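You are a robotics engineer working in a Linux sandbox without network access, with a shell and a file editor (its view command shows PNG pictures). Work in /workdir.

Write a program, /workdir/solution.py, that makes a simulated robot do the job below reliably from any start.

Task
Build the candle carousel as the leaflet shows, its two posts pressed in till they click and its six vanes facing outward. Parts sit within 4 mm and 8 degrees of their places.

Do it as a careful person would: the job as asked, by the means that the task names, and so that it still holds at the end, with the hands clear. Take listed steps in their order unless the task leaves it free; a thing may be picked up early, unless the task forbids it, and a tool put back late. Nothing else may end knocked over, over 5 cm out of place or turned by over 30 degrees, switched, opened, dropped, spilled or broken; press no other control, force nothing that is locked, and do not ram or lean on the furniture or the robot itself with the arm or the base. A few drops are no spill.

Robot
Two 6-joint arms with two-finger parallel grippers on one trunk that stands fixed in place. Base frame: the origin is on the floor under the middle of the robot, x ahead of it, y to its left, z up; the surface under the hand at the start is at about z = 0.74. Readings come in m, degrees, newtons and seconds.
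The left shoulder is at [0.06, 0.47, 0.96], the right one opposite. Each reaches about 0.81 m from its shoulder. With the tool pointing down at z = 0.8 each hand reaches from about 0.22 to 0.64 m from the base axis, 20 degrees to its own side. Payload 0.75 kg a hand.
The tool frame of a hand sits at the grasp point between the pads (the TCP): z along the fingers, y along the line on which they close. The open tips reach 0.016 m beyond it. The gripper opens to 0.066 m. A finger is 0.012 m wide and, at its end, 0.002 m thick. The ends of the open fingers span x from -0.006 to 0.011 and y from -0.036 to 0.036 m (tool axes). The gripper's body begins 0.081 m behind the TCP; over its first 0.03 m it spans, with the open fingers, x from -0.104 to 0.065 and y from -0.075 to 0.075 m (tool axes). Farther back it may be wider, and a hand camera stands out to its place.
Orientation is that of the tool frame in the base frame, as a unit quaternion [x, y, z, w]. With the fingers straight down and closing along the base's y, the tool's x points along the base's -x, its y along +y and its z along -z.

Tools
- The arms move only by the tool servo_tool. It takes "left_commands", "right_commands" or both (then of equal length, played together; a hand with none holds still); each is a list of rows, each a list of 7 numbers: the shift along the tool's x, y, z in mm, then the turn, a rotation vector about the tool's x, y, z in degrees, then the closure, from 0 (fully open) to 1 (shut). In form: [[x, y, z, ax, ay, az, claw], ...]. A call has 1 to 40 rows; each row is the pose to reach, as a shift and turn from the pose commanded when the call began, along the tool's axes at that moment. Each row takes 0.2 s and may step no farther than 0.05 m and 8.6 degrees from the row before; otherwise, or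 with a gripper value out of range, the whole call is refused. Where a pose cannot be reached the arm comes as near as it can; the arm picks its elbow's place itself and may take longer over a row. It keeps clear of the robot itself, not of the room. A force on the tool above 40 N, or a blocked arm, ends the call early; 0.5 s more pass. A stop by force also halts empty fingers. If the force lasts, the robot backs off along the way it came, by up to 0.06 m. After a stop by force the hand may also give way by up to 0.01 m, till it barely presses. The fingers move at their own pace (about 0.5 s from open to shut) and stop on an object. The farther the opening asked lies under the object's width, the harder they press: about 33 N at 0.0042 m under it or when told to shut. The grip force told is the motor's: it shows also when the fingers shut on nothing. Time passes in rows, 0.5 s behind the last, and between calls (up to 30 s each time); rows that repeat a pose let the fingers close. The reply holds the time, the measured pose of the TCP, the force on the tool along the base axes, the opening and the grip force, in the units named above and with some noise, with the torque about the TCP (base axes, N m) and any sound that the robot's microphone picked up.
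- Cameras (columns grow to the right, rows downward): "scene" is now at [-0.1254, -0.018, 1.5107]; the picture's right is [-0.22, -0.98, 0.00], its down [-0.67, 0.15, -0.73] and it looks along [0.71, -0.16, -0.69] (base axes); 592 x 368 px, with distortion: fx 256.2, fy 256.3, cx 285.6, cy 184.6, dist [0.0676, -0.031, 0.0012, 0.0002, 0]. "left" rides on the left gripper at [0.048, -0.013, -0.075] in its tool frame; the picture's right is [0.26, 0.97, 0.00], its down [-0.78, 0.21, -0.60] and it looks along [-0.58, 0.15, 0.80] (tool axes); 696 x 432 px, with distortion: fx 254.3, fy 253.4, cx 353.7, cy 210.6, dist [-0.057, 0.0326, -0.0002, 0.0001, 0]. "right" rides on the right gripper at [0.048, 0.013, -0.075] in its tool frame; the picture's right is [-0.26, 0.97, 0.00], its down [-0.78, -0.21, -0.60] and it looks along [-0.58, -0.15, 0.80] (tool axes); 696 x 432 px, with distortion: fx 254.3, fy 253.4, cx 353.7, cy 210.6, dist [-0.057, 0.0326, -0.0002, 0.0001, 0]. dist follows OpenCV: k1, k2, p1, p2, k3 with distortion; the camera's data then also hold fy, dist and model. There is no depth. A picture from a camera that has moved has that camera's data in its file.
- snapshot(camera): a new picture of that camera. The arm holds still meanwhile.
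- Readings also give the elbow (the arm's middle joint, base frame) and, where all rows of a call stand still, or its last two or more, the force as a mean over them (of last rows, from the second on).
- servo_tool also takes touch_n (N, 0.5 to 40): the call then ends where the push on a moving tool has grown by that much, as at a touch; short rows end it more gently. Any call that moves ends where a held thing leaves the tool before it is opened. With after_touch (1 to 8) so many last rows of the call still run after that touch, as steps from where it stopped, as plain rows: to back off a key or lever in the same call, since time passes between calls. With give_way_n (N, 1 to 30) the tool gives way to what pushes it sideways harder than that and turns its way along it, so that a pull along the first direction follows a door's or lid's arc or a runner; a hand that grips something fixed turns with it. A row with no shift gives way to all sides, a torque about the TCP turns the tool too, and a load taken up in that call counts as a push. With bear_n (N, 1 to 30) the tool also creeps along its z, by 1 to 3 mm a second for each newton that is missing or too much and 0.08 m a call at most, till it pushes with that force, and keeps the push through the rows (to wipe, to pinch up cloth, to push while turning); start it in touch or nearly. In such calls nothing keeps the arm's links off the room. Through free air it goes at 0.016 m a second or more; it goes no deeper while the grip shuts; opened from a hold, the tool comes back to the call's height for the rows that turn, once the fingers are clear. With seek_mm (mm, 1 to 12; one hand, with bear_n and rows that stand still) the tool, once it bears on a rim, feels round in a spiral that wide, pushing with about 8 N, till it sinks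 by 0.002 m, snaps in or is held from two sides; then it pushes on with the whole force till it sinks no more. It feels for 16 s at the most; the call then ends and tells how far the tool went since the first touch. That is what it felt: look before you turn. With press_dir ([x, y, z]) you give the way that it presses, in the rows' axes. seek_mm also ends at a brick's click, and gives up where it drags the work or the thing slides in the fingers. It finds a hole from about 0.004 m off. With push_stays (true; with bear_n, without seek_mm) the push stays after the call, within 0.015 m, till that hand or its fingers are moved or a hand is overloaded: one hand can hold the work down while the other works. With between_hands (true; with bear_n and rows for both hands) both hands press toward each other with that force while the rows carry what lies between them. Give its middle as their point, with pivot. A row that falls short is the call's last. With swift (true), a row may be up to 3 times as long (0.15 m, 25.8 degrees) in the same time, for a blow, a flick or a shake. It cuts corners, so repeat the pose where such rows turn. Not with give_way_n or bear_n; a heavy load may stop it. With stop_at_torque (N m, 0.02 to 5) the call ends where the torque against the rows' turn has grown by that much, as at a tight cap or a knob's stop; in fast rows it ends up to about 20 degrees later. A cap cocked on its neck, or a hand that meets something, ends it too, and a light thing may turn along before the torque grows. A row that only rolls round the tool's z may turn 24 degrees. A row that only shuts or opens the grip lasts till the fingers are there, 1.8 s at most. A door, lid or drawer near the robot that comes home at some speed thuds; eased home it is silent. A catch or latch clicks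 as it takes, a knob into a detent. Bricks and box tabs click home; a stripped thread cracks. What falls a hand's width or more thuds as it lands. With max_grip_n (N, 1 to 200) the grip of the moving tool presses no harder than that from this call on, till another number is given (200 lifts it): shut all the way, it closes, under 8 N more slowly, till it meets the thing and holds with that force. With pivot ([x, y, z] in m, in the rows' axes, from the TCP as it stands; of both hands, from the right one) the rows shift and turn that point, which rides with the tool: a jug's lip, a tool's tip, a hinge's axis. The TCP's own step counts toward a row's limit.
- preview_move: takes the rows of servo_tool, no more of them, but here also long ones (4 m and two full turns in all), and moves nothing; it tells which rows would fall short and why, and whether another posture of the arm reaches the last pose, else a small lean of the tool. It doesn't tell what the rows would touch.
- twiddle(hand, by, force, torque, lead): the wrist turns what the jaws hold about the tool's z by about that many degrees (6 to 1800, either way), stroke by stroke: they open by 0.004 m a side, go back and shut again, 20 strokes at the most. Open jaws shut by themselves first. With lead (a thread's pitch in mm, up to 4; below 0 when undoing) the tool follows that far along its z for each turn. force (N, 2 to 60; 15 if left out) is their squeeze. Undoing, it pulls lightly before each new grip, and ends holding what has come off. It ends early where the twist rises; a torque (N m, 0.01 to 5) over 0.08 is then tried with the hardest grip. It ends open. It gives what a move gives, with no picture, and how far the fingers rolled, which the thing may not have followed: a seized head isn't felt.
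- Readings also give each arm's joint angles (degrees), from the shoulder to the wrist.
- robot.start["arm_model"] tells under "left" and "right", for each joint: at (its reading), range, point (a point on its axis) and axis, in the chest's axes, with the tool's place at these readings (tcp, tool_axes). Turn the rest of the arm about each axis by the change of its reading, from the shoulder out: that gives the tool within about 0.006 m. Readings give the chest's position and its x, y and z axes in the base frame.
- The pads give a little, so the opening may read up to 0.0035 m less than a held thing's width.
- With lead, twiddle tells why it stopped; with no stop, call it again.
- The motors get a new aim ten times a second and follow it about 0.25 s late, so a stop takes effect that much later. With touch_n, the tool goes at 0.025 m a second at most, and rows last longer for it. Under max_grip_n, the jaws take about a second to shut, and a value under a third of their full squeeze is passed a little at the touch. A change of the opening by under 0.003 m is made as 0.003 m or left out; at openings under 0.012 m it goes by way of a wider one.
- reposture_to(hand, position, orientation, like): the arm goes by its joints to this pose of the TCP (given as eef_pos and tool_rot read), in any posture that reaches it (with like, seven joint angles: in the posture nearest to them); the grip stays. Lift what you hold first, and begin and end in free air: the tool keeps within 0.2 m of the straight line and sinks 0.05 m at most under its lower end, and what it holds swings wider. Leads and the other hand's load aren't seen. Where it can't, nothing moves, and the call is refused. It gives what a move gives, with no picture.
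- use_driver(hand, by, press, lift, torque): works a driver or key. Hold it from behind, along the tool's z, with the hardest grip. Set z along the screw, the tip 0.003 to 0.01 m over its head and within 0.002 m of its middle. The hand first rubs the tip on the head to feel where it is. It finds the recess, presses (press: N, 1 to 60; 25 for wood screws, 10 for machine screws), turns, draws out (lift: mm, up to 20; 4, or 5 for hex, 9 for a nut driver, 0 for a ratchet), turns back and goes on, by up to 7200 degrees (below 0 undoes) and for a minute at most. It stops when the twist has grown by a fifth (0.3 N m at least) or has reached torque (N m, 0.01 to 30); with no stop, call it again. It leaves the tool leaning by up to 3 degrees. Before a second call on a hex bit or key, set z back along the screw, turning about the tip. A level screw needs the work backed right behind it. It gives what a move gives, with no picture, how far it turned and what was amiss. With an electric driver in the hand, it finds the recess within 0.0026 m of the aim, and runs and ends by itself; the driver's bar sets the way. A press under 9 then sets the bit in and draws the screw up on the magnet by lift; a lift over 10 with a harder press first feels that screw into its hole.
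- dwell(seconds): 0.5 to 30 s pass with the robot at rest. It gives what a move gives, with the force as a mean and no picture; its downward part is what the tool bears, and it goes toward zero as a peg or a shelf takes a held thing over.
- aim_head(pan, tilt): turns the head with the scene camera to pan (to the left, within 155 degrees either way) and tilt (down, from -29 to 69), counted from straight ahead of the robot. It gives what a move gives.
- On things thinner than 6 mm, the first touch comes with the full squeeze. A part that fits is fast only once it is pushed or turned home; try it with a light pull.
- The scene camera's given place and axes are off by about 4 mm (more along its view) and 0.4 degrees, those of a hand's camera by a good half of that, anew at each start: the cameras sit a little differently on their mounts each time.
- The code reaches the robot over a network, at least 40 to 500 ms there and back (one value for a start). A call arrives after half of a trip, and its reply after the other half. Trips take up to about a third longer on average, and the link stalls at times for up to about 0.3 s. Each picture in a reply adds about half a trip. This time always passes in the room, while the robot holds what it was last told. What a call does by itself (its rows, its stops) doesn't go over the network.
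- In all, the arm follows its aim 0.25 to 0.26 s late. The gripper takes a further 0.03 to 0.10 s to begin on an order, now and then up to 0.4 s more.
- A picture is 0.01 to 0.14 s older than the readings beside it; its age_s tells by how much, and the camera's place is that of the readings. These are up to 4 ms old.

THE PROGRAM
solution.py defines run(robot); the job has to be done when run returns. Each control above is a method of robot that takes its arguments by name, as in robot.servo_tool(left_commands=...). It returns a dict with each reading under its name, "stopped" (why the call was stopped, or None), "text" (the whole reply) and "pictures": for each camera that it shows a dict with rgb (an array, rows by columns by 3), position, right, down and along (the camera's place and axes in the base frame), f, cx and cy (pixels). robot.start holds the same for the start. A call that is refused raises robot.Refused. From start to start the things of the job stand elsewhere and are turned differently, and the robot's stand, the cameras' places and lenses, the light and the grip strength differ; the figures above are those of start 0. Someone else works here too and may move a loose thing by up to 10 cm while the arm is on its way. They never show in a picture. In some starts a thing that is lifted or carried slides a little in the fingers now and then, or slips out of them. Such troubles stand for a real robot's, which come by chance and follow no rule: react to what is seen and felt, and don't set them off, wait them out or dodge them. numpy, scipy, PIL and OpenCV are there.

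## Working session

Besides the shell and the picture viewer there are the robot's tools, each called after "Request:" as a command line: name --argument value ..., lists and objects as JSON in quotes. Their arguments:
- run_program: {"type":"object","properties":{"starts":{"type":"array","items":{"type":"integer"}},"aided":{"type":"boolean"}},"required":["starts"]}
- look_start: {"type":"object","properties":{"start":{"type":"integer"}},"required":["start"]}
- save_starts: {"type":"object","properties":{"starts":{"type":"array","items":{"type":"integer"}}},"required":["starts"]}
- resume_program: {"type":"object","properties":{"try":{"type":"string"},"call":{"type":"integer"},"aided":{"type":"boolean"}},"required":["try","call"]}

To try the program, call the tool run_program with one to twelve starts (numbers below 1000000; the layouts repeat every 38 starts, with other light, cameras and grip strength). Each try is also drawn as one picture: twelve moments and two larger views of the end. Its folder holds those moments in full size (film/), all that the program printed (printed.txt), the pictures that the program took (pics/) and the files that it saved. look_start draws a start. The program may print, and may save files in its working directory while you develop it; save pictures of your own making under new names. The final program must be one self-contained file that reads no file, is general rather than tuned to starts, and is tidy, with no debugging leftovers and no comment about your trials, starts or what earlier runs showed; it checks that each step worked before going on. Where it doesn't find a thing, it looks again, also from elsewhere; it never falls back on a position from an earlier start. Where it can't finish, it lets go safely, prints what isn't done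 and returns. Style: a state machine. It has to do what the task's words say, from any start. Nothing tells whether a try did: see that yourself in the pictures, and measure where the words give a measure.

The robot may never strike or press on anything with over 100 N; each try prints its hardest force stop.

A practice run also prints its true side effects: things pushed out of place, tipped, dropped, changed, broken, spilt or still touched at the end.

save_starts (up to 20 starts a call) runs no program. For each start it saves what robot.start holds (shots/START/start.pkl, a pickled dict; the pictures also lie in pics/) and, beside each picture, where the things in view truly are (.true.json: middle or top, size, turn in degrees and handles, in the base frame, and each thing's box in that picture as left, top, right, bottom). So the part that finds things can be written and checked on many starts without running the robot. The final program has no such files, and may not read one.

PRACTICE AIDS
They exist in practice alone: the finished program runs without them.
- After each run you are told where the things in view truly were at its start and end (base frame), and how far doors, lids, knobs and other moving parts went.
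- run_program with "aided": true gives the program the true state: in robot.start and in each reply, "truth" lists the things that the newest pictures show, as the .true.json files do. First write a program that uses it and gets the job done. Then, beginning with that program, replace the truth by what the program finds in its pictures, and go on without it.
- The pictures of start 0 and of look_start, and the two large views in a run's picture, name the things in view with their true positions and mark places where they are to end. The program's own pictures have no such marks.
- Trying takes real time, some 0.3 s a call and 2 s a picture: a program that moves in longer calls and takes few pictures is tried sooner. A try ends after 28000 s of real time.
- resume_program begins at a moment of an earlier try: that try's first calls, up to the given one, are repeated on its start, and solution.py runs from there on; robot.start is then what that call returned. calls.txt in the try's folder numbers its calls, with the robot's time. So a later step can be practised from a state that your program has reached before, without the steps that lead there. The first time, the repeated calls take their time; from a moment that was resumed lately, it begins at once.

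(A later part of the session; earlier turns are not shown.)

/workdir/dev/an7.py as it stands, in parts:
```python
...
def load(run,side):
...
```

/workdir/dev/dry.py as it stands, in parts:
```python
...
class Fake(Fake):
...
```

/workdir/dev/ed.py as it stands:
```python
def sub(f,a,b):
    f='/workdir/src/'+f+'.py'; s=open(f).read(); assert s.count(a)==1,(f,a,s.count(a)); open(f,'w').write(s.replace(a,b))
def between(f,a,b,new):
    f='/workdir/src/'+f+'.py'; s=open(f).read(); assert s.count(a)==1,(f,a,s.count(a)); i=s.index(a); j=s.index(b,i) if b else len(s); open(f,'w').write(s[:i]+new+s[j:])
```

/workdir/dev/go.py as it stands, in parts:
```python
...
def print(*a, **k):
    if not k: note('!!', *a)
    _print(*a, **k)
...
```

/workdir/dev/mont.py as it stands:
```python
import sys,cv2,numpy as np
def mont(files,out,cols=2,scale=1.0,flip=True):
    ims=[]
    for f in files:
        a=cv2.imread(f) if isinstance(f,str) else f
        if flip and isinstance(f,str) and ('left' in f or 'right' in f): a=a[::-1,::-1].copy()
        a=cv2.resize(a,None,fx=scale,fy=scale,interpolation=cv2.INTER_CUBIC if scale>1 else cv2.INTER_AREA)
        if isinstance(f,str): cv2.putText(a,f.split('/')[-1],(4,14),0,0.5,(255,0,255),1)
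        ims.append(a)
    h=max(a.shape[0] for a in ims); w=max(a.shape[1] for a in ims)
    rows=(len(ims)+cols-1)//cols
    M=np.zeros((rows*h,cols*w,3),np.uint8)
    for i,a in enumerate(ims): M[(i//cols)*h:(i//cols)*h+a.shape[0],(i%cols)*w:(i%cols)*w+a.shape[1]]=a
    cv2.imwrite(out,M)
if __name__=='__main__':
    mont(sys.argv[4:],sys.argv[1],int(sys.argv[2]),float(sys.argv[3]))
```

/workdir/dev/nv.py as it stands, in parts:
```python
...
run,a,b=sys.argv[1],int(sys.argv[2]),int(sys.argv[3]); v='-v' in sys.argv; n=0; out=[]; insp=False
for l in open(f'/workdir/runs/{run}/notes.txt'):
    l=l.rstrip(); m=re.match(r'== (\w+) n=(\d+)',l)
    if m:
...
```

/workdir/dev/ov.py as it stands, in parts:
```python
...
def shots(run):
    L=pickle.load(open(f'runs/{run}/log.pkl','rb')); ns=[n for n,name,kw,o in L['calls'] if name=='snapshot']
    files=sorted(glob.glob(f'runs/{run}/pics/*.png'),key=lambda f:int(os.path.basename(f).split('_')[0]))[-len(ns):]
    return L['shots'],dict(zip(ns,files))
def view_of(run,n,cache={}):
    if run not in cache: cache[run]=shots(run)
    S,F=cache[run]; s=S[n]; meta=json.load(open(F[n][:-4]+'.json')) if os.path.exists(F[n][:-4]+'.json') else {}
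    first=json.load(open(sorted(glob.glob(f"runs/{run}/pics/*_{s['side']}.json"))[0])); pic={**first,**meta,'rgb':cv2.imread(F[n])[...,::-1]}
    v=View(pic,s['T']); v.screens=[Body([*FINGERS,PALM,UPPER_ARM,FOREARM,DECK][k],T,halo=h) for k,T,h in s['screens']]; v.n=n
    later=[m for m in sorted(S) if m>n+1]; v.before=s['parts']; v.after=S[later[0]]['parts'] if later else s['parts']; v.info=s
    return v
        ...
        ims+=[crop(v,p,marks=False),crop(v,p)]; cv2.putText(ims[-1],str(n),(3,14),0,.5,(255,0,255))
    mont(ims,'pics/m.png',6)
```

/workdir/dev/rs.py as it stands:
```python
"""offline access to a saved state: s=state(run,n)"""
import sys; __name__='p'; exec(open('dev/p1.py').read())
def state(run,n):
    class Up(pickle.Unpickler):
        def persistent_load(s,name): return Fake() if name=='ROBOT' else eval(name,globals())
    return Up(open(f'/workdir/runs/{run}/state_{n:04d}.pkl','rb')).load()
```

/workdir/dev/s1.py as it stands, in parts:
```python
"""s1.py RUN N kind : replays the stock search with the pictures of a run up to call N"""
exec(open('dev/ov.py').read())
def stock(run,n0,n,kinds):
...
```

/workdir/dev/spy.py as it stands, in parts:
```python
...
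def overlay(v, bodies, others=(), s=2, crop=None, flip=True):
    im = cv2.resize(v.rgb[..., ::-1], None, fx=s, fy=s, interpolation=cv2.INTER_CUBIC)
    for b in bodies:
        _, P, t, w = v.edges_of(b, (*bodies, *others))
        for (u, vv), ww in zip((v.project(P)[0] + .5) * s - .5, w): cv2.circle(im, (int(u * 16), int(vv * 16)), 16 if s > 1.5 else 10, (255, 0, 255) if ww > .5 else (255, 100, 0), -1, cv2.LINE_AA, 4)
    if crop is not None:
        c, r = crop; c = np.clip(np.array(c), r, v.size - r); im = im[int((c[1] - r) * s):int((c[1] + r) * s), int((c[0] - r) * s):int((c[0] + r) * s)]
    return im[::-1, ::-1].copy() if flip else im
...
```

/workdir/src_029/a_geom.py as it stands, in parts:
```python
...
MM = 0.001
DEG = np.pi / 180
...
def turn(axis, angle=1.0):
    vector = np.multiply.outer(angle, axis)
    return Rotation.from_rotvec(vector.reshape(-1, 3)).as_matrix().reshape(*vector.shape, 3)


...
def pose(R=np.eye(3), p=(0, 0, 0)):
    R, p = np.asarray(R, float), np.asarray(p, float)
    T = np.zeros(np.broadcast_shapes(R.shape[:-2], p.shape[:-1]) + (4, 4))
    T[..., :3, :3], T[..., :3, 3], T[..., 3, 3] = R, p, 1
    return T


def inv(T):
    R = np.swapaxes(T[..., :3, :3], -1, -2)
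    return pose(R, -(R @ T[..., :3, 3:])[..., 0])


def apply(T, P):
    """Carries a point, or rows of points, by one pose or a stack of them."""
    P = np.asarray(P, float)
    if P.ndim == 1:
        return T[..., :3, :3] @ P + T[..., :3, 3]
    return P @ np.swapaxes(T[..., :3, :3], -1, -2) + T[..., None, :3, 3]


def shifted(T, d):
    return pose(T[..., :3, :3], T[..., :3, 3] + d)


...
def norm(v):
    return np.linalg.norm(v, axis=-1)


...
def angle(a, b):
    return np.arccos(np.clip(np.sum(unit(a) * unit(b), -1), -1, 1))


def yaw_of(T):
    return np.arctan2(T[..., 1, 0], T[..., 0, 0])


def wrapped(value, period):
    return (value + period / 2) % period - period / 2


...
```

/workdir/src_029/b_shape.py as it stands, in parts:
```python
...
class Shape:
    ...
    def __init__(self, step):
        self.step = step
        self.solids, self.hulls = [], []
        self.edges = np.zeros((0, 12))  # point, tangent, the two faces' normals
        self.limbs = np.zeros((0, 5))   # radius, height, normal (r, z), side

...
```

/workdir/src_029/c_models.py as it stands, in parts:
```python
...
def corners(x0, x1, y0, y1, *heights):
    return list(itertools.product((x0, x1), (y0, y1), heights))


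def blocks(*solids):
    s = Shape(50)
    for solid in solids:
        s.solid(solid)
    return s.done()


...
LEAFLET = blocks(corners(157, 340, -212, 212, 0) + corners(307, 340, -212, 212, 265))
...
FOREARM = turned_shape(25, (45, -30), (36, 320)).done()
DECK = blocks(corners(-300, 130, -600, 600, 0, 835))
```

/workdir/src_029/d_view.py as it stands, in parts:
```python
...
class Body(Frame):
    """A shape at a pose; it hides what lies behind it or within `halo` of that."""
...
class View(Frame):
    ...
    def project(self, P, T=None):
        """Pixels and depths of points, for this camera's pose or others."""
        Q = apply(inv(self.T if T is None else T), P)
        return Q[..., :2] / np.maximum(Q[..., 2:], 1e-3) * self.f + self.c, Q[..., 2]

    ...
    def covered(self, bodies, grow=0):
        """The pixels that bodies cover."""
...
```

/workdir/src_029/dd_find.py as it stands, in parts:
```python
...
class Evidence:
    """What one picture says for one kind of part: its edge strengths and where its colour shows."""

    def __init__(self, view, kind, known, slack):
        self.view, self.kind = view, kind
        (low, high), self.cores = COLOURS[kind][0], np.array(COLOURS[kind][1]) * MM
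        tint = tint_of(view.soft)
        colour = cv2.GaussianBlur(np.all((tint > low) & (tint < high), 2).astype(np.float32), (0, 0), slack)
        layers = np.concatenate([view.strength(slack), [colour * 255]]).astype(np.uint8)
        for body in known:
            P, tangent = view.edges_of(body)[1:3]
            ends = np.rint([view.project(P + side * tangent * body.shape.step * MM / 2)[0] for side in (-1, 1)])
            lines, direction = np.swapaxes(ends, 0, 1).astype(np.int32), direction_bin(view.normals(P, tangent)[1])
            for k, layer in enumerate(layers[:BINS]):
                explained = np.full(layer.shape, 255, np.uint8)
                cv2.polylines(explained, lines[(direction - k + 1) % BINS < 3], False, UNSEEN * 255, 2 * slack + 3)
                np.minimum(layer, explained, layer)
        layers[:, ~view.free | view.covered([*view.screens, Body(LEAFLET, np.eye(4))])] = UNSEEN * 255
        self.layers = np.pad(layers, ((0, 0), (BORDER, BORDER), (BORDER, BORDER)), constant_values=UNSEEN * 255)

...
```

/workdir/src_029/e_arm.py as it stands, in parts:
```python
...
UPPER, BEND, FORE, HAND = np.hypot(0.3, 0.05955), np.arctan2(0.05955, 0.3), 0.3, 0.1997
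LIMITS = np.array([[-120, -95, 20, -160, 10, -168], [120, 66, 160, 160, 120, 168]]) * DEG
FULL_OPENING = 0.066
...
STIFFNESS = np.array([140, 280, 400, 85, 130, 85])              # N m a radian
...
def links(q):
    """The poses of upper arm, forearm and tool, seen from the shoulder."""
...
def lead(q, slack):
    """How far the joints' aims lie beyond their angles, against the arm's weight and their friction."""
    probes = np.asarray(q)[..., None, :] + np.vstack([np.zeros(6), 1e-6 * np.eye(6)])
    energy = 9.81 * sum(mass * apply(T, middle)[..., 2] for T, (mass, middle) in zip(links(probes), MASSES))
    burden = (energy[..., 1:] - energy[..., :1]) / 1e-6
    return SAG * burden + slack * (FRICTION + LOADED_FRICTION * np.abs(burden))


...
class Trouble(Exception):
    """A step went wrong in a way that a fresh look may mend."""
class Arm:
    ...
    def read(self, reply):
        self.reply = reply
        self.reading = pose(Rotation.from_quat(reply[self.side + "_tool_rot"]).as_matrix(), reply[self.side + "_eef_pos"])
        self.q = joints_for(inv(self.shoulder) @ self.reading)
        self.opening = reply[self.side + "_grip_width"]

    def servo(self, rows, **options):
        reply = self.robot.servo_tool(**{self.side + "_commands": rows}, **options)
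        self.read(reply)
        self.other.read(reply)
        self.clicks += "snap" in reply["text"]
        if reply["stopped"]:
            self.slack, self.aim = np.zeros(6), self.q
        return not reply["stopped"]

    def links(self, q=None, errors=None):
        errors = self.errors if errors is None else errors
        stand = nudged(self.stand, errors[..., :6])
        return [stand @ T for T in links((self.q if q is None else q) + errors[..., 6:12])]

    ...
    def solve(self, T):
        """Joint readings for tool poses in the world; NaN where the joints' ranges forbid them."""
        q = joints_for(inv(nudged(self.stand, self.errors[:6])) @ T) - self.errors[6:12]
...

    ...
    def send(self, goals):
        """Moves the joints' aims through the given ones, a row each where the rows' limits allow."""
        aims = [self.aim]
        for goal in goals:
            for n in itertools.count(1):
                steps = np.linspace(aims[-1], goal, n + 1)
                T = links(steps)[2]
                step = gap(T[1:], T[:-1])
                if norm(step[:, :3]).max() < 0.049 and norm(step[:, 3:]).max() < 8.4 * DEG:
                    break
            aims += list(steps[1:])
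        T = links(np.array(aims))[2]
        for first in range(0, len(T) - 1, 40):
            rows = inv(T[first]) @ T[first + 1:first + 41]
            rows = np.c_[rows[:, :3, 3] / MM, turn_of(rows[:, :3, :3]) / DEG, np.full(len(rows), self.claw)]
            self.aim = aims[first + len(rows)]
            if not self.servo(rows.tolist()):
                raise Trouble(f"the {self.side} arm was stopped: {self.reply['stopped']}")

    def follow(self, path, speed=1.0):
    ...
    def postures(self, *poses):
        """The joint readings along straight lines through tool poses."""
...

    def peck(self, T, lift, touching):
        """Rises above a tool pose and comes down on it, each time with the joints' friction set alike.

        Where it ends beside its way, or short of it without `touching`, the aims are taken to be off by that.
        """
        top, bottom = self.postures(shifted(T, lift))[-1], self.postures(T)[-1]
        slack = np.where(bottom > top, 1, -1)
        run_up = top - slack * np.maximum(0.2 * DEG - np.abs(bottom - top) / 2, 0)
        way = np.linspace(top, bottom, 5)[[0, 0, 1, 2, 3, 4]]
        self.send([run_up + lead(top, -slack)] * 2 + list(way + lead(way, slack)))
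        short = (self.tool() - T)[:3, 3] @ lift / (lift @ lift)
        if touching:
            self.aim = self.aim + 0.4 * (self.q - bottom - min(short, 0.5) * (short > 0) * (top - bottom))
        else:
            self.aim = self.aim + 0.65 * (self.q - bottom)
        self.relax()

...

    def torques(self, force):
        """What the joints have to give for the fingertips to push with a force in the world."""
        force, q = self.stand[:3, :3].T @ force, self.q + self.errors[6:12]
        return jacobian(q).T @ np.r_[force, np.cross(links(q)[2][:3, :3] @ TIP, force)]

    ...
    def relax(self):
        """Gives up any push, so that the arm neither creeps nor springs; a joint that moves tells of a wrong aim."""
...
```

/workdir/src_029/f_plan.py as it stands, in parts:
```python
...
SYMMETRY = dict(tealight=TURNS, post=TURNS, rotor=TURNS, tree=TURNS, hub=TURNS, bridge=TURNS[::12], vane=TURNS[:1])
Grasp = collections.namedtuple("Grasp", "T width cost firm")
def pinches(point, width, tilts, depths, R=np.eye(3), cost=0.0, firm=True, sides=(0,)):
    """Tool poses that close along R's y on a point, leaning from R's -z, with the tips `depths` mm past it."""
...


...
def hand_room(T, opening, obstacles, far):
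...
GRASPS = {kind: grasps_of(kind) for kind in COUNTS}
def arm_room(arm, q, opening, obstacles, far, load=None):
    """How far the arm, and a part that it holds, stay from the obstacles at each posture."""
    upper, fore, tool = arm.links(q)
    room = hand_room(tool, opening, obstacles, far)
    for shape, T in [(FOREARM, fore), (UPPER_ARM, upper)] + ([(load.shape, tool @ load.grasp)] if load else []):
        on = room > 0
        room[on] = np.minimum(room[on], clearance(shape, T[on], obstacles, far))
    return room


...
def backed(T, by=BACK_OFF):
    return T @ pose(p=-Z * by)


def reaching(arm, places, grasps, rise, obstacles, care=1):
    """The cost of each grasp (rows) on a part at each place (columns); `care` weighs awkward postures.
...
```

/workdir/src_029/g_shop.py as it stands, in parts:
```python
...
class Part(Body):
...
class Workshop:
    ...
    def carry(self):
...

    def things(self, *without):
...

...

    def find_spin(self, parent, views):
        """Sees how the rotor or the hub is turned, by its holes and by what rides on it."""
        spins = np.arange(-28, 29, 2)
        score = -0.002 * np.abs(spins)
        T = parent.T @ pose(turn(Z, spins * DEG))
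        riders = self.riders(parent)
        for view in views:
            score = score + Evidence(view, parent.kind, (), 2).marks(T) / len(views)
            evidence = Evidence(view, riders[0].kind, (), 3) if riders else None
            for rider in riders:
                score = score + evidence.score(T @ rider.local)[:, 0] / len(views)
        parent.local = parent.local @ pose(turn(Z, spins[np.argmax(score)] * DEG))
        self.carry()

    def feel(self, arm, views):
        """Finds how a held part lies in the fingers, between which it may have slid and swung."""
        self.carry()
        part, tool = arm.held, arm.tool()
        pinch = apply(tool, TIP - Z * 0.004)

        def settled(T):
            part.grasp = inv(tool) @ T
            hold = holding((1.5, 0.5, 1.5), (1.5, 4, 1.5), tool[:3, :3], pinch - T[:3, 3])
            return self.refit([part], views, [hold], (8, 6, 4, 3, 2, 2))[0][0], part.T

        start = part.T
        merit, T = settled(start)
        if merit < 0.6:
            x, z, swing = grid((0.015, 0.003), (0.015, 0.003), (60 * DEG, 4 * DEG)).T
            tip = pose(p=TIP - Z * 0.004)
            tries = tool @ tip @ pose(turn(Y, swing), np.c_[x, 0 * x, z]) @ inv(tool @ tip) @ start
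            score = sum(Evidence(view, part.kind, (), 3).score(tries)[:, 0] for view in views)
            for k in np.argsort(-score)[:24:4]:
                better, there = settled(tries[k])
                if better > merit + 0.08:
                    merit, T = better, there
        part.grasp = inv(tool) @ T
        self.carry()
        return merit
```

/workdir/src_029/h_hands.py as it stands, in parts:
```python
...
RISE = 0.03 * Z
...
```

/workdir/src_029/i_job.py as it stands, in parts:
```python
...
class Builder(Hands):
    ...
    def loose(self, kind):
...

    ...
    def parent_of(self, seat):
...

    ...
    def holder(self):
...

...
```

```bash
cd /workdir && for r in 55 90 69 41; do echo "--- $r"; grep -n -B9 "left on the mat" runs/029_start$r/notes.txt | grep -v "peck\|  at \|sees" | cut -c1-170; done
```

```text
--- 55
67-== make_way n=169 t=322.6 cpu=130
68-aside post left 2.586 [100.8  270.18   3.93] [  3.67   3.67 102.  ] [ 0.61  0.61 -0.5 ]
73-  closed 0.014 [ 0.89  0.85  0.02  0.55 -0.02 -0.07]
74-  holds 0.74 0.014 [  4.79   4.75 102.47] [ 0.62  0.62 -0.48]
75-== set_down n=180 t=345.4 cpu=133
76:!! set_down: a post had to be left on the mat
--
93-  closed 0.015 [ 0.3   0.48 -0.49  0.16  0.15 -0.19]
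94-  holds 0.65 0.015 [ 2.8   5.05 81.98] [ 0.43  0.75 -0.5 ]
95-== set_down n=213 t=419.6 cpu=143
96:!! set_down: a post had to be left on the mat
--- 90
62-== make_way n=142 t=271.4 cpu=127
63-aside post left 2.252 [100.57 270.31   3.86] [  2.6   4.5 102. ] [ 0.43  0.75 -0.5 ]
68-  closed 0.015 [ 0.05  1.09 -1.08 -0.51  0.35 -0.14]
69-  holds 0.67 0.015 [  3.01   5.61 101.09] [ 0.43  0.74 -0.51]
70-== set_down n=153 t=292.1 cpu=129
71:!! set_down: a post had to be left on the mat
--- 69
342-!! build_in: a bridge cannot be made out in the fingers
343-== mend n=762 t=1154.2 cpu=284
344-  holds 0.84 0.023 [ 0.46 -0.07 -0.54] [ 0.02 -0.03 -1.  ]
345-== choose n=766 t=1161.0 cpu=285
346-== deliver n=766 t=1161.0 cpu=285
347-deliver inf inf
348-== set_down n=766 t=1161.0 cpu=285
349:!! set_down: a bridge had to be left on the mat
--- 41
270-  above right [ 0.2  0.3  0.2  0.   0.8 -0.1] 0.800 [ 1.3 -0.5 -0.8] [ -1.09   3.67 -33.12]
274-!! build_in: the left arm is at the end of its reach
275-== mend n=563 t=899.9 cpu=209
276-  holds 0.51 0.006 [ 5.16  0.11 32.35] [ 0.78  0.   -0.62]
277-== examine n=567 t=905.2 cpu=210
278-  holds 0.33 0.006 [ 5.22  0.37 34.41] [ 0.78 -0.   -0.63]
279:!! examine: a tree had to be left on the mat
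```

```bash
cd /workdir && export OMP_NUM_THREADS=1 && cat > /tmp/a.py <<'EOF'
exec(open('dev/rs.py').read())
s=state('029_start64',225)
print([(p.kind,np.rint(p.T[:3,3]/MM).tolist()) for p in s.parts if not p.seat])
part=s.loose('tealight')[0]; g=GRASPS['tealight']; arm=s.arms[0]
places=shifted(part.T,1.5*MM*Z)@SYMMETRY['tealight']
for name,obs in (('none',[]),('room',[s.room]),('kit+room',[s.kit,s.room]),('all',s.things(part))):
    c=reaching(arm,places,g,RISE,obs); print(name,np.isfinite(c).sum(),c.min())
    for n in np.argsort(c,None)[:4]:
        i,k=np.unravel_index(n,c.shape); T=places[k]@g.T[i]
        if np.isfinite(c[i,k]): print('    ',c[i,k].round(1),T[:3,2].round(2),(arm.solve(T)/DEG).round(),(arm.solve(backed(T))/DEG).round()[2],(arm.solve(shifted(T,RISE))/DEG).round()[2])
print(sorted(set(np.rint(angle(g.T[:,:3,2],-Z)/DEG))))
EOF
python /tmp/a.py
```

```text
[('post', [-111.0, 101.0, 7.0]), ('post', [101.0, 270.0, 4.0]), ('tree', [101.0, 165.0, 9.0]), ('tree', [101.0, 215.0, 9.0]), ('bridge', [110.0, -225.0, 12.0]), ('rotor', [-22.0, 345.0, 0.0]), ('hub', [18.0, 191.0, -0.0]), ('vane', [-140.0, -150.0, 1.0]), ('vane', [-25.0, -215.0, 1.0]), ('vane', [-95.0, -287.0, 3.0]), ('vane', [-138.0, -45.0, 6.0]), ('vane', [9.0, -297.0, 7.0]), ('vane', [-106.0, -388.0, -1.0]), ('tealight', [209.0, 259.0, -0.0])]
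none 3 3.3608256459800687
     3.4 [ 0.57 -0.53 -0.63] [-27.  66.  51. -44.  18.  52.] 66.0 52.0
     3.9 [ 0.57 -0.53 -0.63] [ -27.   66.   51.  -45.   18. -127.] 66.0 52.0
     3.9 [ 0.57 -0.53 -0.63] [ -27.   65.   52.  -46.   18. -126.] 67.0 53.0
room 1 3.3608256459800687
     3.4 [ 0.57 -0.53 -0.63] [-27.  66.  51. -44.  18.  52.] 66.0 52.0
kit+room 0 inf
all 0 inf
[np.float64(0.0), np.float64(10.0), np.float64(20.0), np.float64(30.0), np.float64(40.0), np.float64(50.0), np.float64(130.0), np.float64(140.0), np.float64(150.0), np.float64(160.0), np.float64(170.0), np.float64(180.0)]
```

```bash
cd /workdir && export OMP_NUM_THREADS=1 && cat > /tmp/a.py <<'EOF'
exec(open('dev/rs.py').read())
print([(j['at'],j['range']) for j in Fake.start['arm_model']['left']['joints']] if 'joints' in Fake.start['arm_model']['left'] else Fake.start['arm_model']['left'])
s=state('029_start64',225)
part=s.loose('tealight')[0]; arm=s.arms[0]; print(arm.errors[6:12]/DEG)
places=shifted(part.T,1.5*MM*Z)@SYMMETRY['tealight']
g=Grasp(*map(np.array,zip(*pinches((0,0,10),38,np.arange(-60,61,5),(1,3)))))
for lim,l5 in ((66,10),(70,10),(70,5)):
  LIMITS[1,1]=lim*DEG; LIMITS[0,4]=l5*DEG
  for name,obs in (('none',[]),('kit+room',[s.kit,s.room]),('all',s.things(part))):
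    c=reaching(arm,places,g,RISE,obs); print(lim,name,np.isfinite(c).sum(),c.min())
    for n in np.argsort(c,None)[:3]:
        i,k=np.unravel_index(n,c.shape); T=places[k]@g.T[i]
        if np.isfinite(c[i,k]): print('    ',c[i,k].round(1),T[:3,2].round(2),(arm.solve(T)/DEG).round(),(arm.solve(backed(T))/DEG).round()[2],(arm.solve(shifted(T,RISE))/DEG).round()[2])
EOF
python /tmp/a.py; grep -n "tealight" runs/029_start64/notes.txt | head -30 | cut -c1-200
```

```text
{'at': [-28.4, 2.49, 0.0, 92.65, -0.1, 87.1, -28.39], 'range': [[-175.0, 175.0], [-104.0, 70.0], [0.0, 0.0], [2.0, 178.0], [-175.0, 175.0], [-105.0, 126.0], [-175.0, 175.0]], 'point': [[0.06, 0.47, -0.048], [0.06, 0.47, 0.0], [0.06, 0.47, 0.0], [0.1238, 0.5045, 0.2971], [0.299, 0.5992, 0.2792], [0.3867, 0.6466, 0.2702], [0.383, 0.6448, 0.1656]], 'axis': [[0.0, 0.0, -1.0], [-0.4756, 0.8797, 0.0], [0.0, 0.0, 0.0], [-0.4756, 0.8797, 0.0], [-0.8761, -0.4737, 0.0896], [-0.4755, 0.8797, 0.0018], [0.0352, 0.017, 0.9992]], 'slides': [False, False, False, False, False, False, False], 'tcp': [0.3797, 0.6432, 0.0706], 'tool_axes': [[-0.9994, -0.0005, 0.0344], [-0.0011, 0.9999, -0.0169], [-0.0344, -0.017, -0.9993]]}
[-0.31  0.22  0.35  0.73  0.27 -2.42]
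66 none 11 3.3608256459800687
     3.4 [ 0.57 -0.53 -0.63] [-27.  66.  51. -44.  18.  52.] 66.0 52.0
     3.9 [ 0.57 -0.53 -0.63] [ -27.   66.   51.  -45.   18. -127.] 66.0 52.0
     3.9 [ 0.57 -0.53 -0.63] [ -27.   65.   52.  -46.   18. -126.] 67.0 53.0
66 kit+room 0 inf
66 all 0 inf
70 none 38 2.1635111650739014
     2.2 [ 0.74 -0.17 -0.65] [-35.  67.  47.  43.  24. -56.] 62.0 48.0
     2.3 [ 0.74 -0.17 -0.65] [-35.  68.  46.  42.  24. -55.] 61.0 47.0
     2.4 [ 0.48 -0.74 -0.48] [-22.  70.  48. -82.  31.  99.] 64.0 51.0
70 kit+room 10 2.3870623606842174
     2.4 [ 0.52 -0.49 -0.7 ] [-27.  67.  44. -28.  26.  36.] 60.0 45.0
     2.4 [ 0.63 -0.34 -0.7 ] [-31.  66.  46.   4.  22.  -7.] 62.0 47.0
     2.5 [ 0.63 -0.34 -0.7 ] [-31.  67.  45.   3.  22.  -6.] 61.0 46.0
70 all 0 inf
70 none 40 2.1635111650739014
     2.2 [ 0.74 -0.17 -0.65] [-35.  67.  47.  43.  24. -56.] 62.0 48.0
     2.3 [ 0.74 -0.17 -0.65] [-35.  68.  46.  42.  24. -55.] 61.0 47.0
     2.4 [ 0.48 -0.74 -0.48] [-22.  70.  48. -82.  31.  99.] 64.0 51.0
70 kit+room 10 2.3870623606842174
     2.4 [ 0.52 -0.49 -0.7 ] [-27.  67.  44. -28.  26.  36.] 60.0 45.0
     2.4 [ 0.63 -0.34 -0.7 ] [-31.  66.  46.   4.  22.  -7.] 62.0 47.0
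     2.5 [ 0.63 -0.34 -0.7 ] [-31.  67.  45.   3.  22.  -6.] 61.0 46.0
70 all 0 inf
4:[('post', [100.0, 320.0, 4.0]), ('post', [101.0, 270.0, 4.0]), ('tree', [101.0, 165.0, 9.0]), ('tree', [101.0, 215.0, 9.0]), ('bridge', [110.0, -225.0, 12.0]), ('tealight', [163.0, 289.0, -1.0]), ('
7:fetch tealight right 0.325 [-169.44   80.01   -0.23] [0. 0. 9.] [ 0.  0. -1.] [ 0.01 -0.03 -1.  ]
8:  sees tealight [-0.7   0.06 -0.28 -1.22 -0.12 -0.01] 0.76 49
10:  sees tealight [ 0.35  0.78  0.46  0.78 -1.32  0.06] 0.72 48
28:  seated tealight [ -1.14  -0.43   0.81  -1.66   1.45 -45.3 ]
31:fetch tealight right 0.482 [-123.91  187.28   -0.09] [0.04 0.17 9.02] [ 0.04  0.17 -0.98] [ 0.07  0.14 -0.99]
32:  sees tealight [-0.45 -0.19 -0.28 -0.94  0.22  0.  ] 0.70 53
34:  sees tealight [-0.01  0.47 -0.17  0.6   0.37 -0.02] 0.68 53
37:  sees tealight [-0.21  0.19 -0.02  0.43  0.03 -0.01] 0.68 47
50:  seated tealight [ -1.2    0.66   1.51  -0.56   2.14 -45.19]
53:fetch tealight right 0.751 [-181.47  238.89    0.2 ] [-0.   -0.34  9.06] [-0.   -0.34 -0.94] [ 0.09  0.28 -0.95]
54:  sees tealight [-1.15  0.14 -0.36  0.76  1.56 -0.07] 0.71 55
56:  sees tealight [ 0.05  0.22 -0.07  0.95  0.98 -0.04] 0.81 55
69:  seated tealight [  0.41   0.37   0.7    0.21   0.69 119.65]
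72:fetch tealight left inf [163.26 288.89  -1.22] [0.77 0.   9.36] [ 0.77  0.   -0.64] [ 0.76 -0.1  -0.65]
92:fetch tealight left 41.849 [163.26 288.89  -1.22] [ 0.32 -0.56  9.23] [ 0.32 -0.56 -0.77] [ 0.25 -0.61 -0.75]
93:  sees tealight [-2.74  0.15  0.01  0.   -0.69  0.02] 0.14 39
94:!! fetch: a tealight is not where it was
101:fetch tealight left inf [209.26 259.23  -0.46] [0.77 0.   9.36] [ 0.77  0.   -0.64] [ 0.72  0.22 -0.66]
103:!! make_way: no hand reaches a tealight
107:fetch tealight left inf [209.26 259.23  -0.46] [0.77 0.   9.36] [ 0.77  0.   -0.64] [ 0.72  0.22 -0.66]
109:!! make_way: no hand reaches a tealight
113:fetch tealight left inf [209.26 259.23  -0.46] [0.77 0.   9.36] [ 0.77  0.   -0.64] [ 0.72  0.22 -0.66]
115:!! make_way: no hand reaches a tealight
119:fetch tealight left inf [209.26 259.23  -0.46] [0.77 0.   9.36] [ 0.77  0.   -0.64] [ 0.72  0.22 -0.66]
121:!! make_way: no hand reaches a tealight
125:fetch tealight left inf [209.26 259.23  -0.46] [0.77 0.   9.36] [ 0.77  0.   -0.64] [ 0.72  0.22 -0.66]
127:!! make_way: no hand reaches a tealight
131:fetch tealight left inf [209.26 259.23  -0.46] [0.77 0.   9.36] [ 0.77  0.   -0.64] [ 0.72  0.22 -0.66]
133:!! make_way: no hand reaches a tealight
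```

```bash
cd /workdir && cat > /tmp/a.py <<'EOF'
import pickle,glob,numpy as np,re
for f in sorted(glob.glob('/workdir/runs/029*/log.pkl')):
    L=pickle.load(open(f,'rb'))['calls']; t0=0; k=0
    for n,name,kw,out in L:
        t=[l for l in out['text'].split('\n') if 'out of reach' in l]
        if t and k<4:
            k+=1; rows=kw.get('left_commands') or kw.get('right_commands')
            print(f.split('/')[3][4:],n,len(rows),out['stopped'],'dt %.1f'%(out['time_s']-t0),t[0][50:130])
        t0=out.get('time_s',t0)
EOF
python /tmp/a.py; grep -h -A8 "^press" runs/029_start{38,40,84}/notes.txt | grep -v "sees\|at 12" | cut -c1-110 | head -5;  for r in 38 40 84 55; do python dev/nv.py 029_start$r 0 3000 | grep -A2 "^press" | grep -v "^#\|^--" | cut -c1-260; done
```

```text
start38 36 24 None dt 5.9 arm can: row 23 (row 23: the arm would meet the robot's body; short by 0.011 m a
start41 893 34 None dt 7.5 arm can: row 31 (row 31: the arm would meet the robot's body; short by 0.013 m a
start41 899 40 None dt 1.5 arm can: row 3 (row 3: the arm would meet the robot's body; short by 0.026 m and
start43 445 34 None dt 4.9 arm can: row 10 (row 10: the arm would meet the robot's body; short by 0.031 m a
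start43 450 16 None dt 1.8 arm can: row 2 (row 2: the arm would meet the robot's body; short by 0.022 m and
start43 455 16 None dt 2.1 arm can: row 2 (row 2: the arm would meet the robot's body; short by 0.018 m and
start43 462 16 None dt 2.2 arm can: row 2 (row 2: the arm would meet the robot's body; short by 0.02 m and 
start55 1593 15 None dt 3.9 arm can: row 15 (row 15: the arm would meet the robot's body; short by 0.003 m a
start55 1595 5 None dt 1.6 arm can: row 2 (row 2: the arm would meet the robot's body; short by 0.007 m and
start55 1596 6 None dt 1.4 arm can: row 3 (row 3: the arm would meet the robot's body; short by 0.003 m and
start55 1597 4 None dt 1.1 arm can: row 1 (row 1: the arm would meet the robot's body; short by 0.006 m and
start57 34 14 None dt 3.6 arm can: row 13 (row 13: the arm would meet the robot's body; short by 0.004 m a
start57 1951 27 None dt 4.0 arm can: row 9 (row 9: the arm can't take that pose from this posture; short by 
start57 1955 40 None dt 4.5 arm can: row 19 (row 19: joint 5 at its end (1 is at the shoulder); short by 0.0
start57 1956 12 None dt 0.9 arm can: row 1 (row 1: joint 5 at its end (1 is at the shoulder); short by 0.016
start69 1309 38 None dt 8.3 arm can: row 22 (row 22: the arm can't take that pose from this posture; short b
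start90 354 17 None dt 4.1 arm can: row 17 (row 17: the arm would meet the robot's body; short by 0.006 m a
start90 356 5 None dt 1.4 arm can: row 2 (row 2: the arm would meet the robot's body; short by 0.005 m and
start90 357 6 None dt 1.2 arm can: row 3 (row 3: the arm would meet the robot's body; short by 0.006 m and
start90 358 5 None dt 1.0 arm can: row 2 (row 2: the arm would meet the robot's body; short by 0.007 m and
press left 0.352 [ 0.29 -0.29 -0.91]
  at 0 [-2.   -0.54 -1.37]
  at 0 [ 1.5  -0.24  0.07]
  bear 6 [-1.44 -0.14  0.97] [3.7, -4.07, 5.08]
--
press left 0.4 [0.3 -0.3 -0.9] b6[-1.4 -0.1 1]5.1] b13[-1.3 -0.3 1]7.8] b20[-1.8 -0.2 0.8]14.9] | [367] servo_tool: heard: snap b26[-2 -0.3 -0.8]19.3]
press right 0 [-0.1 0.1 -1] b6[1.3 2.5 0]1.3] b13[1.3 3.1 0]2.7] b20[0.1 4.3 -0.6]14] | rests[5.6 -70.5 8.5] m 0.8 117  b[3 0.9 1.6]
!! click: a post did not click
press right 0.3 [0 0.1 -1] b6[-3.5 -0.7 -1.1]-1] b13[-4.7 -0.4 -1.8]13.5] | rests[6.1 -71.7 8.6] m 0.7 117  b[2.9 1.1 1.4]
!! click: a post did not click
press right 0.4 [-0.1 0 -1] b6[2.5 -0.8 -1]1.9] b13[4.5 0.2 -1.4]8.1] | rests[4.9 -69.6 7.5] m 0.7 117  b[3 1 1.5]
!! click: a post did not click
press right 0.6 [0.1 0.1 -1] b6[3.8 0.1 -0.1]6] b13[3.2 1 0]9] b20[2.7 4.6 -0.5]12.1] | rests[6.3 -71.9 8.6] m 0.7 118  b[3.1 1.1 1.5]
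!! click: a post did not click
press right 0.7 [-0.1 0 -1] b6[1.2 2.7 -1]6.8] b13[1.3 2.8 -0.8]3.4] | [508] servo_tool: heard: snap b20[0.9 1.9 -2.3]15.9]
press left 0 [0.1 0 -1] | [244] servo_tool: heard: snap
press right 0.4 [-0.3 0.3 -0.9] b6[2.4 1.9 1.7]3.2] b13[2 1.7 1.4]9.6] | [306] servo_tool: heard: snap b20[2 2.1 0.1]14.5]
press left 0.4 [0.3 -0.2 -0.9] b6[0.5 -0.6 1.7]5.5] b13[0.2 -0.5 1.5]8.9] | [327] servo_tool: heard: snap b20[0 -0.2 0.3]17]
!! build_in: a post cannot be made out in the fingers
press right 0 [0 -0.1 -1] b6[1.8 0.7 0.9]0.4] b13[2 1 0.6]8.5] b20[2 2 0.3]15] | [532] servo_tool: heard: snap b26[1.3 1.5 -0.6]21.4]
press right 0 [0 0.1 -1] b6[1.6 -0.9 0.4]4.4] b13[2.2 -1.1 0.3]7.2] b20[1.8 -1.9 0.3]14.6] | [532] servo_tool: heard: snap b26[0.6 -2.1 -1.1]25.7]
press left 0.4 [0.2 -0.3 -0.9] | rests[5 81.3 7] m 0.8 81  b[7.8 9.9 3]
!! click: a post did not click
press right 0.8 [0.4 0.4 -0.8] b6[2 1.9 1.9]1] | [608] servo_tool: heard: snap b13[1.4 1.6 0.4]10.8]
```

```bash
cd /workdir && cat > /tmp/e1.py <<'EOF'
exec(open('/workdir/dev/ed.py').read())
sub('c_models','DECK = blocks(corners(-300, 130, -600, 600, 0, 835))',
    'DECK = blocks(corners(-300, 130, -600, 600, 0, 835), corners(-300, 178, -380, 380, 0, 860))')
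sub('e_arm','[120, 66, 160, 160, 120, 168]','[120, 69, 140, 160, 120, 168]')
sub('e_arm','''        self.clicks += "snap" in reply["text"]
        if reply["stopped"]:
            self.slack, self.aim = np.zeros(6), self.q
        return not reply["stopped"]
''','''        self.clicks += "snap" in reply["text"]
        if reply["stopped"] or "out of reach" in reply["text"]:
            self.slack, self.aim = np.zeros(6), self.q
            return reply["stopped"] or "out of reach"
        return None
''')
sub('e_arm','''    def servo(self, rows, **options):
''','''    def servo(self, rows, **options):
        """Plays rows, and tells why they ended early if they did."""
''')
sub('e_arm','''            if not self.servo(rows.tolist()):
                raise Trouble(f"the {self.side} arm was stopped: {self.reply['stopped']}")
''','''            stop = self.servo(rows.tolist())
            if stop:
                raise Trouble(f"the {self.side} arm was stopped: {stop}")
''')
between('e_arm','    def peck(self','    def torques','''    def peck(self, T, lift, learning):
        """Rises above a tool pose and comes down on it, each time with the joints' friction set alike.

        With `learning` the way is free, so where it ends beside the pose, the aims are taken to be off by that.
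        """
        top, bottom = self.postures(shifted(T, lift))[-1], self.postures(T)[-1]
        slack = np.where(bottom > top, 1, -1)
        run_up = top - slack * np.maximum(0.2 * DEG - np.abs(bottom - top) / 2, 0)
        way = np.linspace(top, bottom, 5)[[0, 0, 1, 2, 3, 4]]
        self.send([run_up + lead(top, -slack)] * 2 + list(way + lead(way, slack)))
        self.aim = self.aim + 0.65 * learning * (self.q - bottom)
        self.relax()

    def sink(self, shift, force=np.zeros(3), twist=np.eye(4)):
        """Moves on slowly from where the tool is, with a push behind it."""
        start, end = self.q, self.postures(shifted(twist @ self.tool(), shift))[-1]
        slack = np.clip((end - start) / (0.02 * DEG * norm(shift) / MM), -1, 1)
        way = np.linspace(start, end, 2 + int(norm(shift) / (2.5 * MM)))
        self.send(way + lead(way, slack) + self.torques(force) / STIFFNESS)
        self.relax()

''')
sub('f_plan','''    """How far the arm, and a part that it holds, stay from the obstacles at each posture."""
    upper, fore, tool = arm.links(q)
    room = hand_room(tool, opening, obstacles, far)
''','''    """How far the arm, and a part that it holds, stay from the obstacles and from its own shoulder at each posture."""
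    upper, fore, tool = arm.links(q)
    wrist, tip = apply(tool, -Z * HAND) - upper[:, :3, 3], (tool - upper)[:, :3, 3]
    room = np.min([hand_room(tool, opening, obstacles, far), norm(wrist[:, :2]) - 0.08, norm(tip) - 0.2], 0)
''')
EOF
python /tmp/e1.py; cat dev/lib2.py | head -20
```

```text
import sys,pickle,json,time,os,glob
sys.path.insert(0,'/workdir/dev')
for f in sorted(glob.glob('/workdir/src/[a-y]*_*.py')): exec(compile(open(f).read(),f,'exec'))
from mont import mont
np.set_printoptions(precision=2,suppress=True,linewidth=200)
U=np.array([MM]*3+[DEG]*3)
def overlay(v,bodies,others=(),s=2,crop=None,flip=True):
    im=cv2.resize(v.rgb[...,::-1],None,fx=s,fy=s,interpolation=cv2.INTER_CUBIC)
    for b in bodies:
        _,P,t,w=v.edges_of(b,(*bodies,*others))
        for (u,vv),ww in zip((v.project(P)[0]+.5)*s-.5,w): cv2.circle(im,(int(u*16),int(vv*16)),16 if s>1.5 else 10,(255,0,255) if ww>.5 else (255,100,0),-1,cv2.LINE_AA,4)
    if crop is not None:
        c,r=crop; c=np.clip(np.array(c),r,v.size-r); im=im[int((c[1]-r)*s):int((c[1]+r)*s),int((c[0]-r)*s):int((c[0]+r)*s)]
    return im[::-1,::-1].copy() if flip else im
```

```bash
cd /workdir && cat > /tmp/e2.py <<'EOF'
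exec(open('/workdir/dev/ed.py').read())
sub('dd_find','def __init__(self, view, kind, known, slack):','def __init__(self, view, kind, known, slack, covers=()):')
sub('dd_find','view.covered([*view.screens, Body(LEAFLET, np.eye(4))])]','view.covered([*view.screens, Body(LEAFLET, np.eye(4))]) | view.covered(covers, 6)]')
between('g_shop','    def find_spin(','    def feel(','''    def find_spin(self, parent, views):
        """Sees how the rotor or the hub is turned, by its holes and by what rides on it."""
        spins, riders, held = np.arange(-180, 180, 2), self.riders(parent), [arm.held for arm in self.arms if arm.held]
        T, score = parent.T @ pose(turn(Z, spins * DEG)), -0.002 * np.abs(spins)
        for view in views:
            score = score + Evidence(view, parent.kind, (), 2, held).marks(T) / len(views)
            evidence = Evidence(view, riders[0].kind, (), 3, held) if riders else None
            for rider in riders:
                score = score + evidence.score(T @ rider.local)[:, 0] / len(views)
        self.spin_score = score
        self.spin(parent, spins[np.argmax(score)] * DEG)

    def spin(self, parent, by):
        parent.local = parent.local @ pose(turn(Z, by))
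        self.carry()

''')
EOF
python /tmp/e2.py; cat > dev/f1.py <<'EOF'
"""f1.py RUN: replays find_spin on the pictures taken while trees and vanes were built in"""
exec(open('dev/ov.py').read())
import re
run=sys.argv[1]; S=shots(run)[0]
marks=[(m[1],int(m[2])) for m in (re.match(r'== (\w+) n=(\d+)',l) for l in open(f'runs/{run}/notes.txt')) if m]
for (st,a),(_,b) in zip(marks,marks[1:]):
    if st!='build_in' or not os.path.exists(f'runs/{run}/state_{a:04d}.pkl'): continue
    s=state(run,a); arm=s.holder()
    if not arm or arm.held.kind not in sys.argv[2:]: continue
    part=arm.held; parent=s.parent_of(s.target[0]); ns=[n for n in sorted(S) if a<n<=b]; out=[]
    pairs=[(n,n+1) for n in ns if n+1 in ns]
    for n,m in pairs[:-1]:
        views=[view_of(run,n),view_of(run,m)]
        if len(views[0].before)!=len(s.parts): continue
        for p,(k,T) in zip(s.parts,views[0].before):
            if p is parent: p.T=T.copy(); p.local=inv(s.base.T)@T
        mine=[v for v in views if v.info['side']==arm.side][0]; arm.q=mine.info['q']; s.carry()
        after=views[1].after[s.parts.index(parent)][1]; old=wrapped(yaw_of(after)-yaw_of(parent.T),2*np.pi)/DEG
        s.find_spin(parent,views); sc=s.spin_score; sp=np.arange(-180,180,2); near=np.abs(sp)<=(30 if parent.kind=='hub' else 40)
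        out.append('%d/%d(%.2f)'%(old,sp[sc.argmax()],sc[near].max()-sc[~near].max()))
    print(run[9:],a,part.kind,len(s.riders(parent)),' '.join(out)); sys.stdout.flush()
EOF
export OMP_NUM_THREADS=1; (for r in 40 69 90 57; do python dev/f1.py 029_start$r tree; done > /tmp/o1 2>&1 &  for r in 84 55 41; do python dev/f1.py 029_start$r vane; done > /tmp/o2 2>&1; wait); cat /tmp/o1 /tmp/o2 | cut -c1-250
```

```text
40 383 tree 0 -7/80(-0.24) 15/88(-0.13) 13/72(-0.10) 8/60(-0.11) 6/54(-0.08) -3/50(-0.08) 7/56(-0.04) 7/52(-0.00) 6/-6(0.07) 7/-14(0.04) 7/0(0.11)
40 591 tree 0 
40 639 tree 0 0/0(0.35) 5/6(0.15) -2/0(0.20) -3/-2(0.33) 0/0(0.27) 0/0(0.23)
40 704 tree 1 0/0(0.42) 1/-2(0.27) 4/2(0.27) 0/-4(0.30)
40 747 tree 1 -3/-2(0.28) -7/0(0.12) 17/14(0.14) -9/-4(0.16) -1/0(0.11) -1/-6(0.09) -1/-2(0.08) -3/-2(0.09) -1/-2(0.11) 2/0(0.13) -6/4(0.15) 1/-4(0.21) 0/6(0.14) -8/-2(0.20)
40 822 tree 1 -2/-2(0.33) 0/2(0.18) 0/-2(0.17) 7/10(0.12) 7/10(0.15) 4/8(0.20)
69 424 tree 0 0/0(0.34) 2/2(0.24) 1/2(0.25) 1/2(0.24) 0/0(0.22)
69 491 tree 1 -3/-2(0.34) 1/0(0.32) -12/-14(0.11)
69 532 tree 1 13/14(0.26) -16/0(0.07) -11/-14(0.13) -18/-14(0.13) 24/34(0.16) -16/-14(0.14) -4/36(0.18) 0/26(0.12) -1/30(0.12) 22/34(0.14) 0/6(0.13) -3/2(0.11) -3/-4(0.13) -4/-8(0.15)
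69 604 tree 1 0/4(0.35) 0/2(0.30) 1/4(0.25)
90 684 tree 0 -24/54(-0.49) 11/78(-0.40) 15/58(-0.12) -1/52(-0.23) 2/62(-0.37) 1/60(-0.33) 0/62(-0.28) 0/64(-0.22) 12/68(-0.18) 17/58(-0.17) 13/52(-0.22)
90 750 tree 0 -4/38(0.18) 0/44(-0.08) -5/44(-0.14) 0/46(-0.22) 9/46(-0.22)
90 824 tree 0 8/6(0.33) 0/0(0.28) -1/0(0.30)
90 875 tree 1 0/0(0.33) 11/8(0.23) -9/-10(0.24) 22/-6(0.21) -20/-20(0.27) -5/-6(0.22) 13/0(0.18) -10/-10(0.21) 16/10(0.14) -2/-10(0.27) -2/-6(0.27)
57 589 tree 0 -11/0(0.13) 17/2(0.14) 0/0(0.12) 9/0(0.15) -11/0(0.10) 11/-4(0.13) 0/-2(0.13) 7/0(0.11) -18/-2(0.11) 1/0(0.14) 11/0(0.14) 5/0(0.10)
57 656 tree 0 -14/-14(0.27) 0/0(0.26) 5/8(0.22) 5/4(0.26) 0/0(0.22)
57 732 tree 1 1/0(0.34) 1/6(0.30) 0/6(0.30) 0/6(0.26) 12/8(0.24) 2/2(0.22) 1/0(0.21)
84 795 vane 0 0/0(0.12) 0/0(0.12) 0/0(0.12) 0/0(0.12) 0/0(0.12)
84 843 vane 1 0/0(0.26) 0/0(0.19) 0/0(0.22)
84 878 vane 2 0/0(0.14) 0/0(0.20) 0/0(0.21)
84 931 vane 3 0/0(0.23) 0/0(0.25) 0/0(0.23) 0/0(0.23) 0/0(0.21)
84 987 vane 4 0/0(0.26) -2/-4(0.26) 1/2(0.23)
84 1058 vane 5 0/0(0.27) 0/0(0.30) 0/-2(0.20) 0/0(0.26)
55 1448 vane 0 -12/-12(0.07) 0/0(0.12) 0/0(0.12) 0/0(0.12) 0/0(0.12)
55 1492 vane 1 0/0(0.17) 0/0(0.17) 1/0(0.17) 0/-2(0.13) 1/0(0.14)
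55 1561 vane 2 -2/-2(0.29) 0/0(0.34) 0/0(0.28) 0/0(0.28)
55 1753 vane 3 1/2(0.44) 0/0(0.39) 0/0(0.37) -1/0(0.34) 0/0(0.32) 1/-2(0.28) 1/2(0.31)
55 1900 vane 3 -16/-16(0.04) 21/-2(0.00) -13/10(0.05) 5/4(0.15) 0/2(0.23) 1/0(0.23) 1/2(0.25) 0/0(0.24) 0/-2(0.26)
55 1972 vane 3 0/-2(0.09) 2/2(0.10) 0/0(0.09)
55 2317 vane 4 27/-32(-0.13)
41 813 vane 0 12/12(0.07) 0/0(0.12) 0/0(0.12)
41 848 vane 1 0/0(0.21) 0/-2(0.10) 0/0(0.17) 0/0(0.20) 0/0(0.14) 0/2(0.19) 0/0(0.18) 0/0(0.17)
41 926 vane 2 0/0(0.16) 1/2(0.23) 0/0(0.21) 0/2(0.24) 0/0(0.23) 0/0(0.23)
41 974 vane 3 0/0(0.55) -1/-2(0.46) 1/2(0.37) 0/2(0.42)
41 1051 vane 4 0/0(0.15) 0/0(0.13) 0/0(0.17) -1/0(0.15) -1/-2(0.17) -2/-2(0.14) -1/-2(0.14) 1/0(0.12) 0/0(0.10) 0/0(0.14)
41 1116 vane 4 0/-2(0.24) 0/0(0.32) 0/0(0.27) 0/2(0.22) 0/-2(0.16)
41 1198 vane 5 0/0(0.21) 0/2(0.14) -1/-2(0.21) -1/-2(0.19)
```

```bash
cd /workdir && export OMP_NUM_THREADS=1 && cat > dev/o2.py <<'EOF'
"""o2.py RUN KINDS Z R N..: crops round the base's axis at height Z (mm), radius R, with the program's estimates after the picture"""
exec(open('dev/ov.py').read())
run,kinds,z,R=sys.argv[1],sys.argv[2].split(','),float(sys.argv[3]),float(sys.argv[4]); ims=[]
for n in map(int,sys.argv[5:]):
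    v=view_of(run,n); ps=[Part(k,T) for k,T in v.after]; shown=[p for p in ps if p.kind in kinds and norm(p.T[:2,3])<.09]
    c,d=v.project(np.array([0,0,z*MM])); r=int(np.clip(R*MM*v.f[0]/d,20,210))
    ims.append(cv2.resize(overlay(v,shown,ps,s=300/2/r,crop=(c,r)),(300,300))); cv2.putText(ims[-1],str(n),(3,14),0,.5,(255,255,0))
mont(ims,'pics/m.png',4)
EOF
python - <<'EOF'
import pickle
S=pickle.load(open('/workdir/runs/029_start69/log.pkl','rb'))['shots']; print([(n,S[n]['side'][0]) for n in sorted(S) if 532<n<604])
EOF
```

```text
[(538, 'l'), (539, 'r'), (544, 'l'), (545, 'r'), (548, 'l'), (549, 'r'), (552, 'l'), (553, 'r'), (556, 'l'), (557, 'r'), (561, 'l'), (562, 'r'), (566, 'l'), (567, 'r'), (570, 'l'), (571, 'r'), (574, 'l'), (575, 'r'), (579, 'l'), (580, 'r'), (583, 'l'), (584, 'r'), (587, 'l'), (588, 'r'), (591, 'l'), (592, 'r'), (595, 'l'), (596, 'r'), (599, 'l'), (600, 'r')]
```

```bash
cd /workdir && export OMP_NUM_THREADS=1 && python dev/o2.py 029_start69 tree,rotor 40 65 538 544 548 552 556 561 539 545 549 553 557 562 && python - <<'EOF'
import cv2; print(cv2.imread('/workdir/pics/m.png').shape)
EOF
```

```text
(900, 1200, 3)
```

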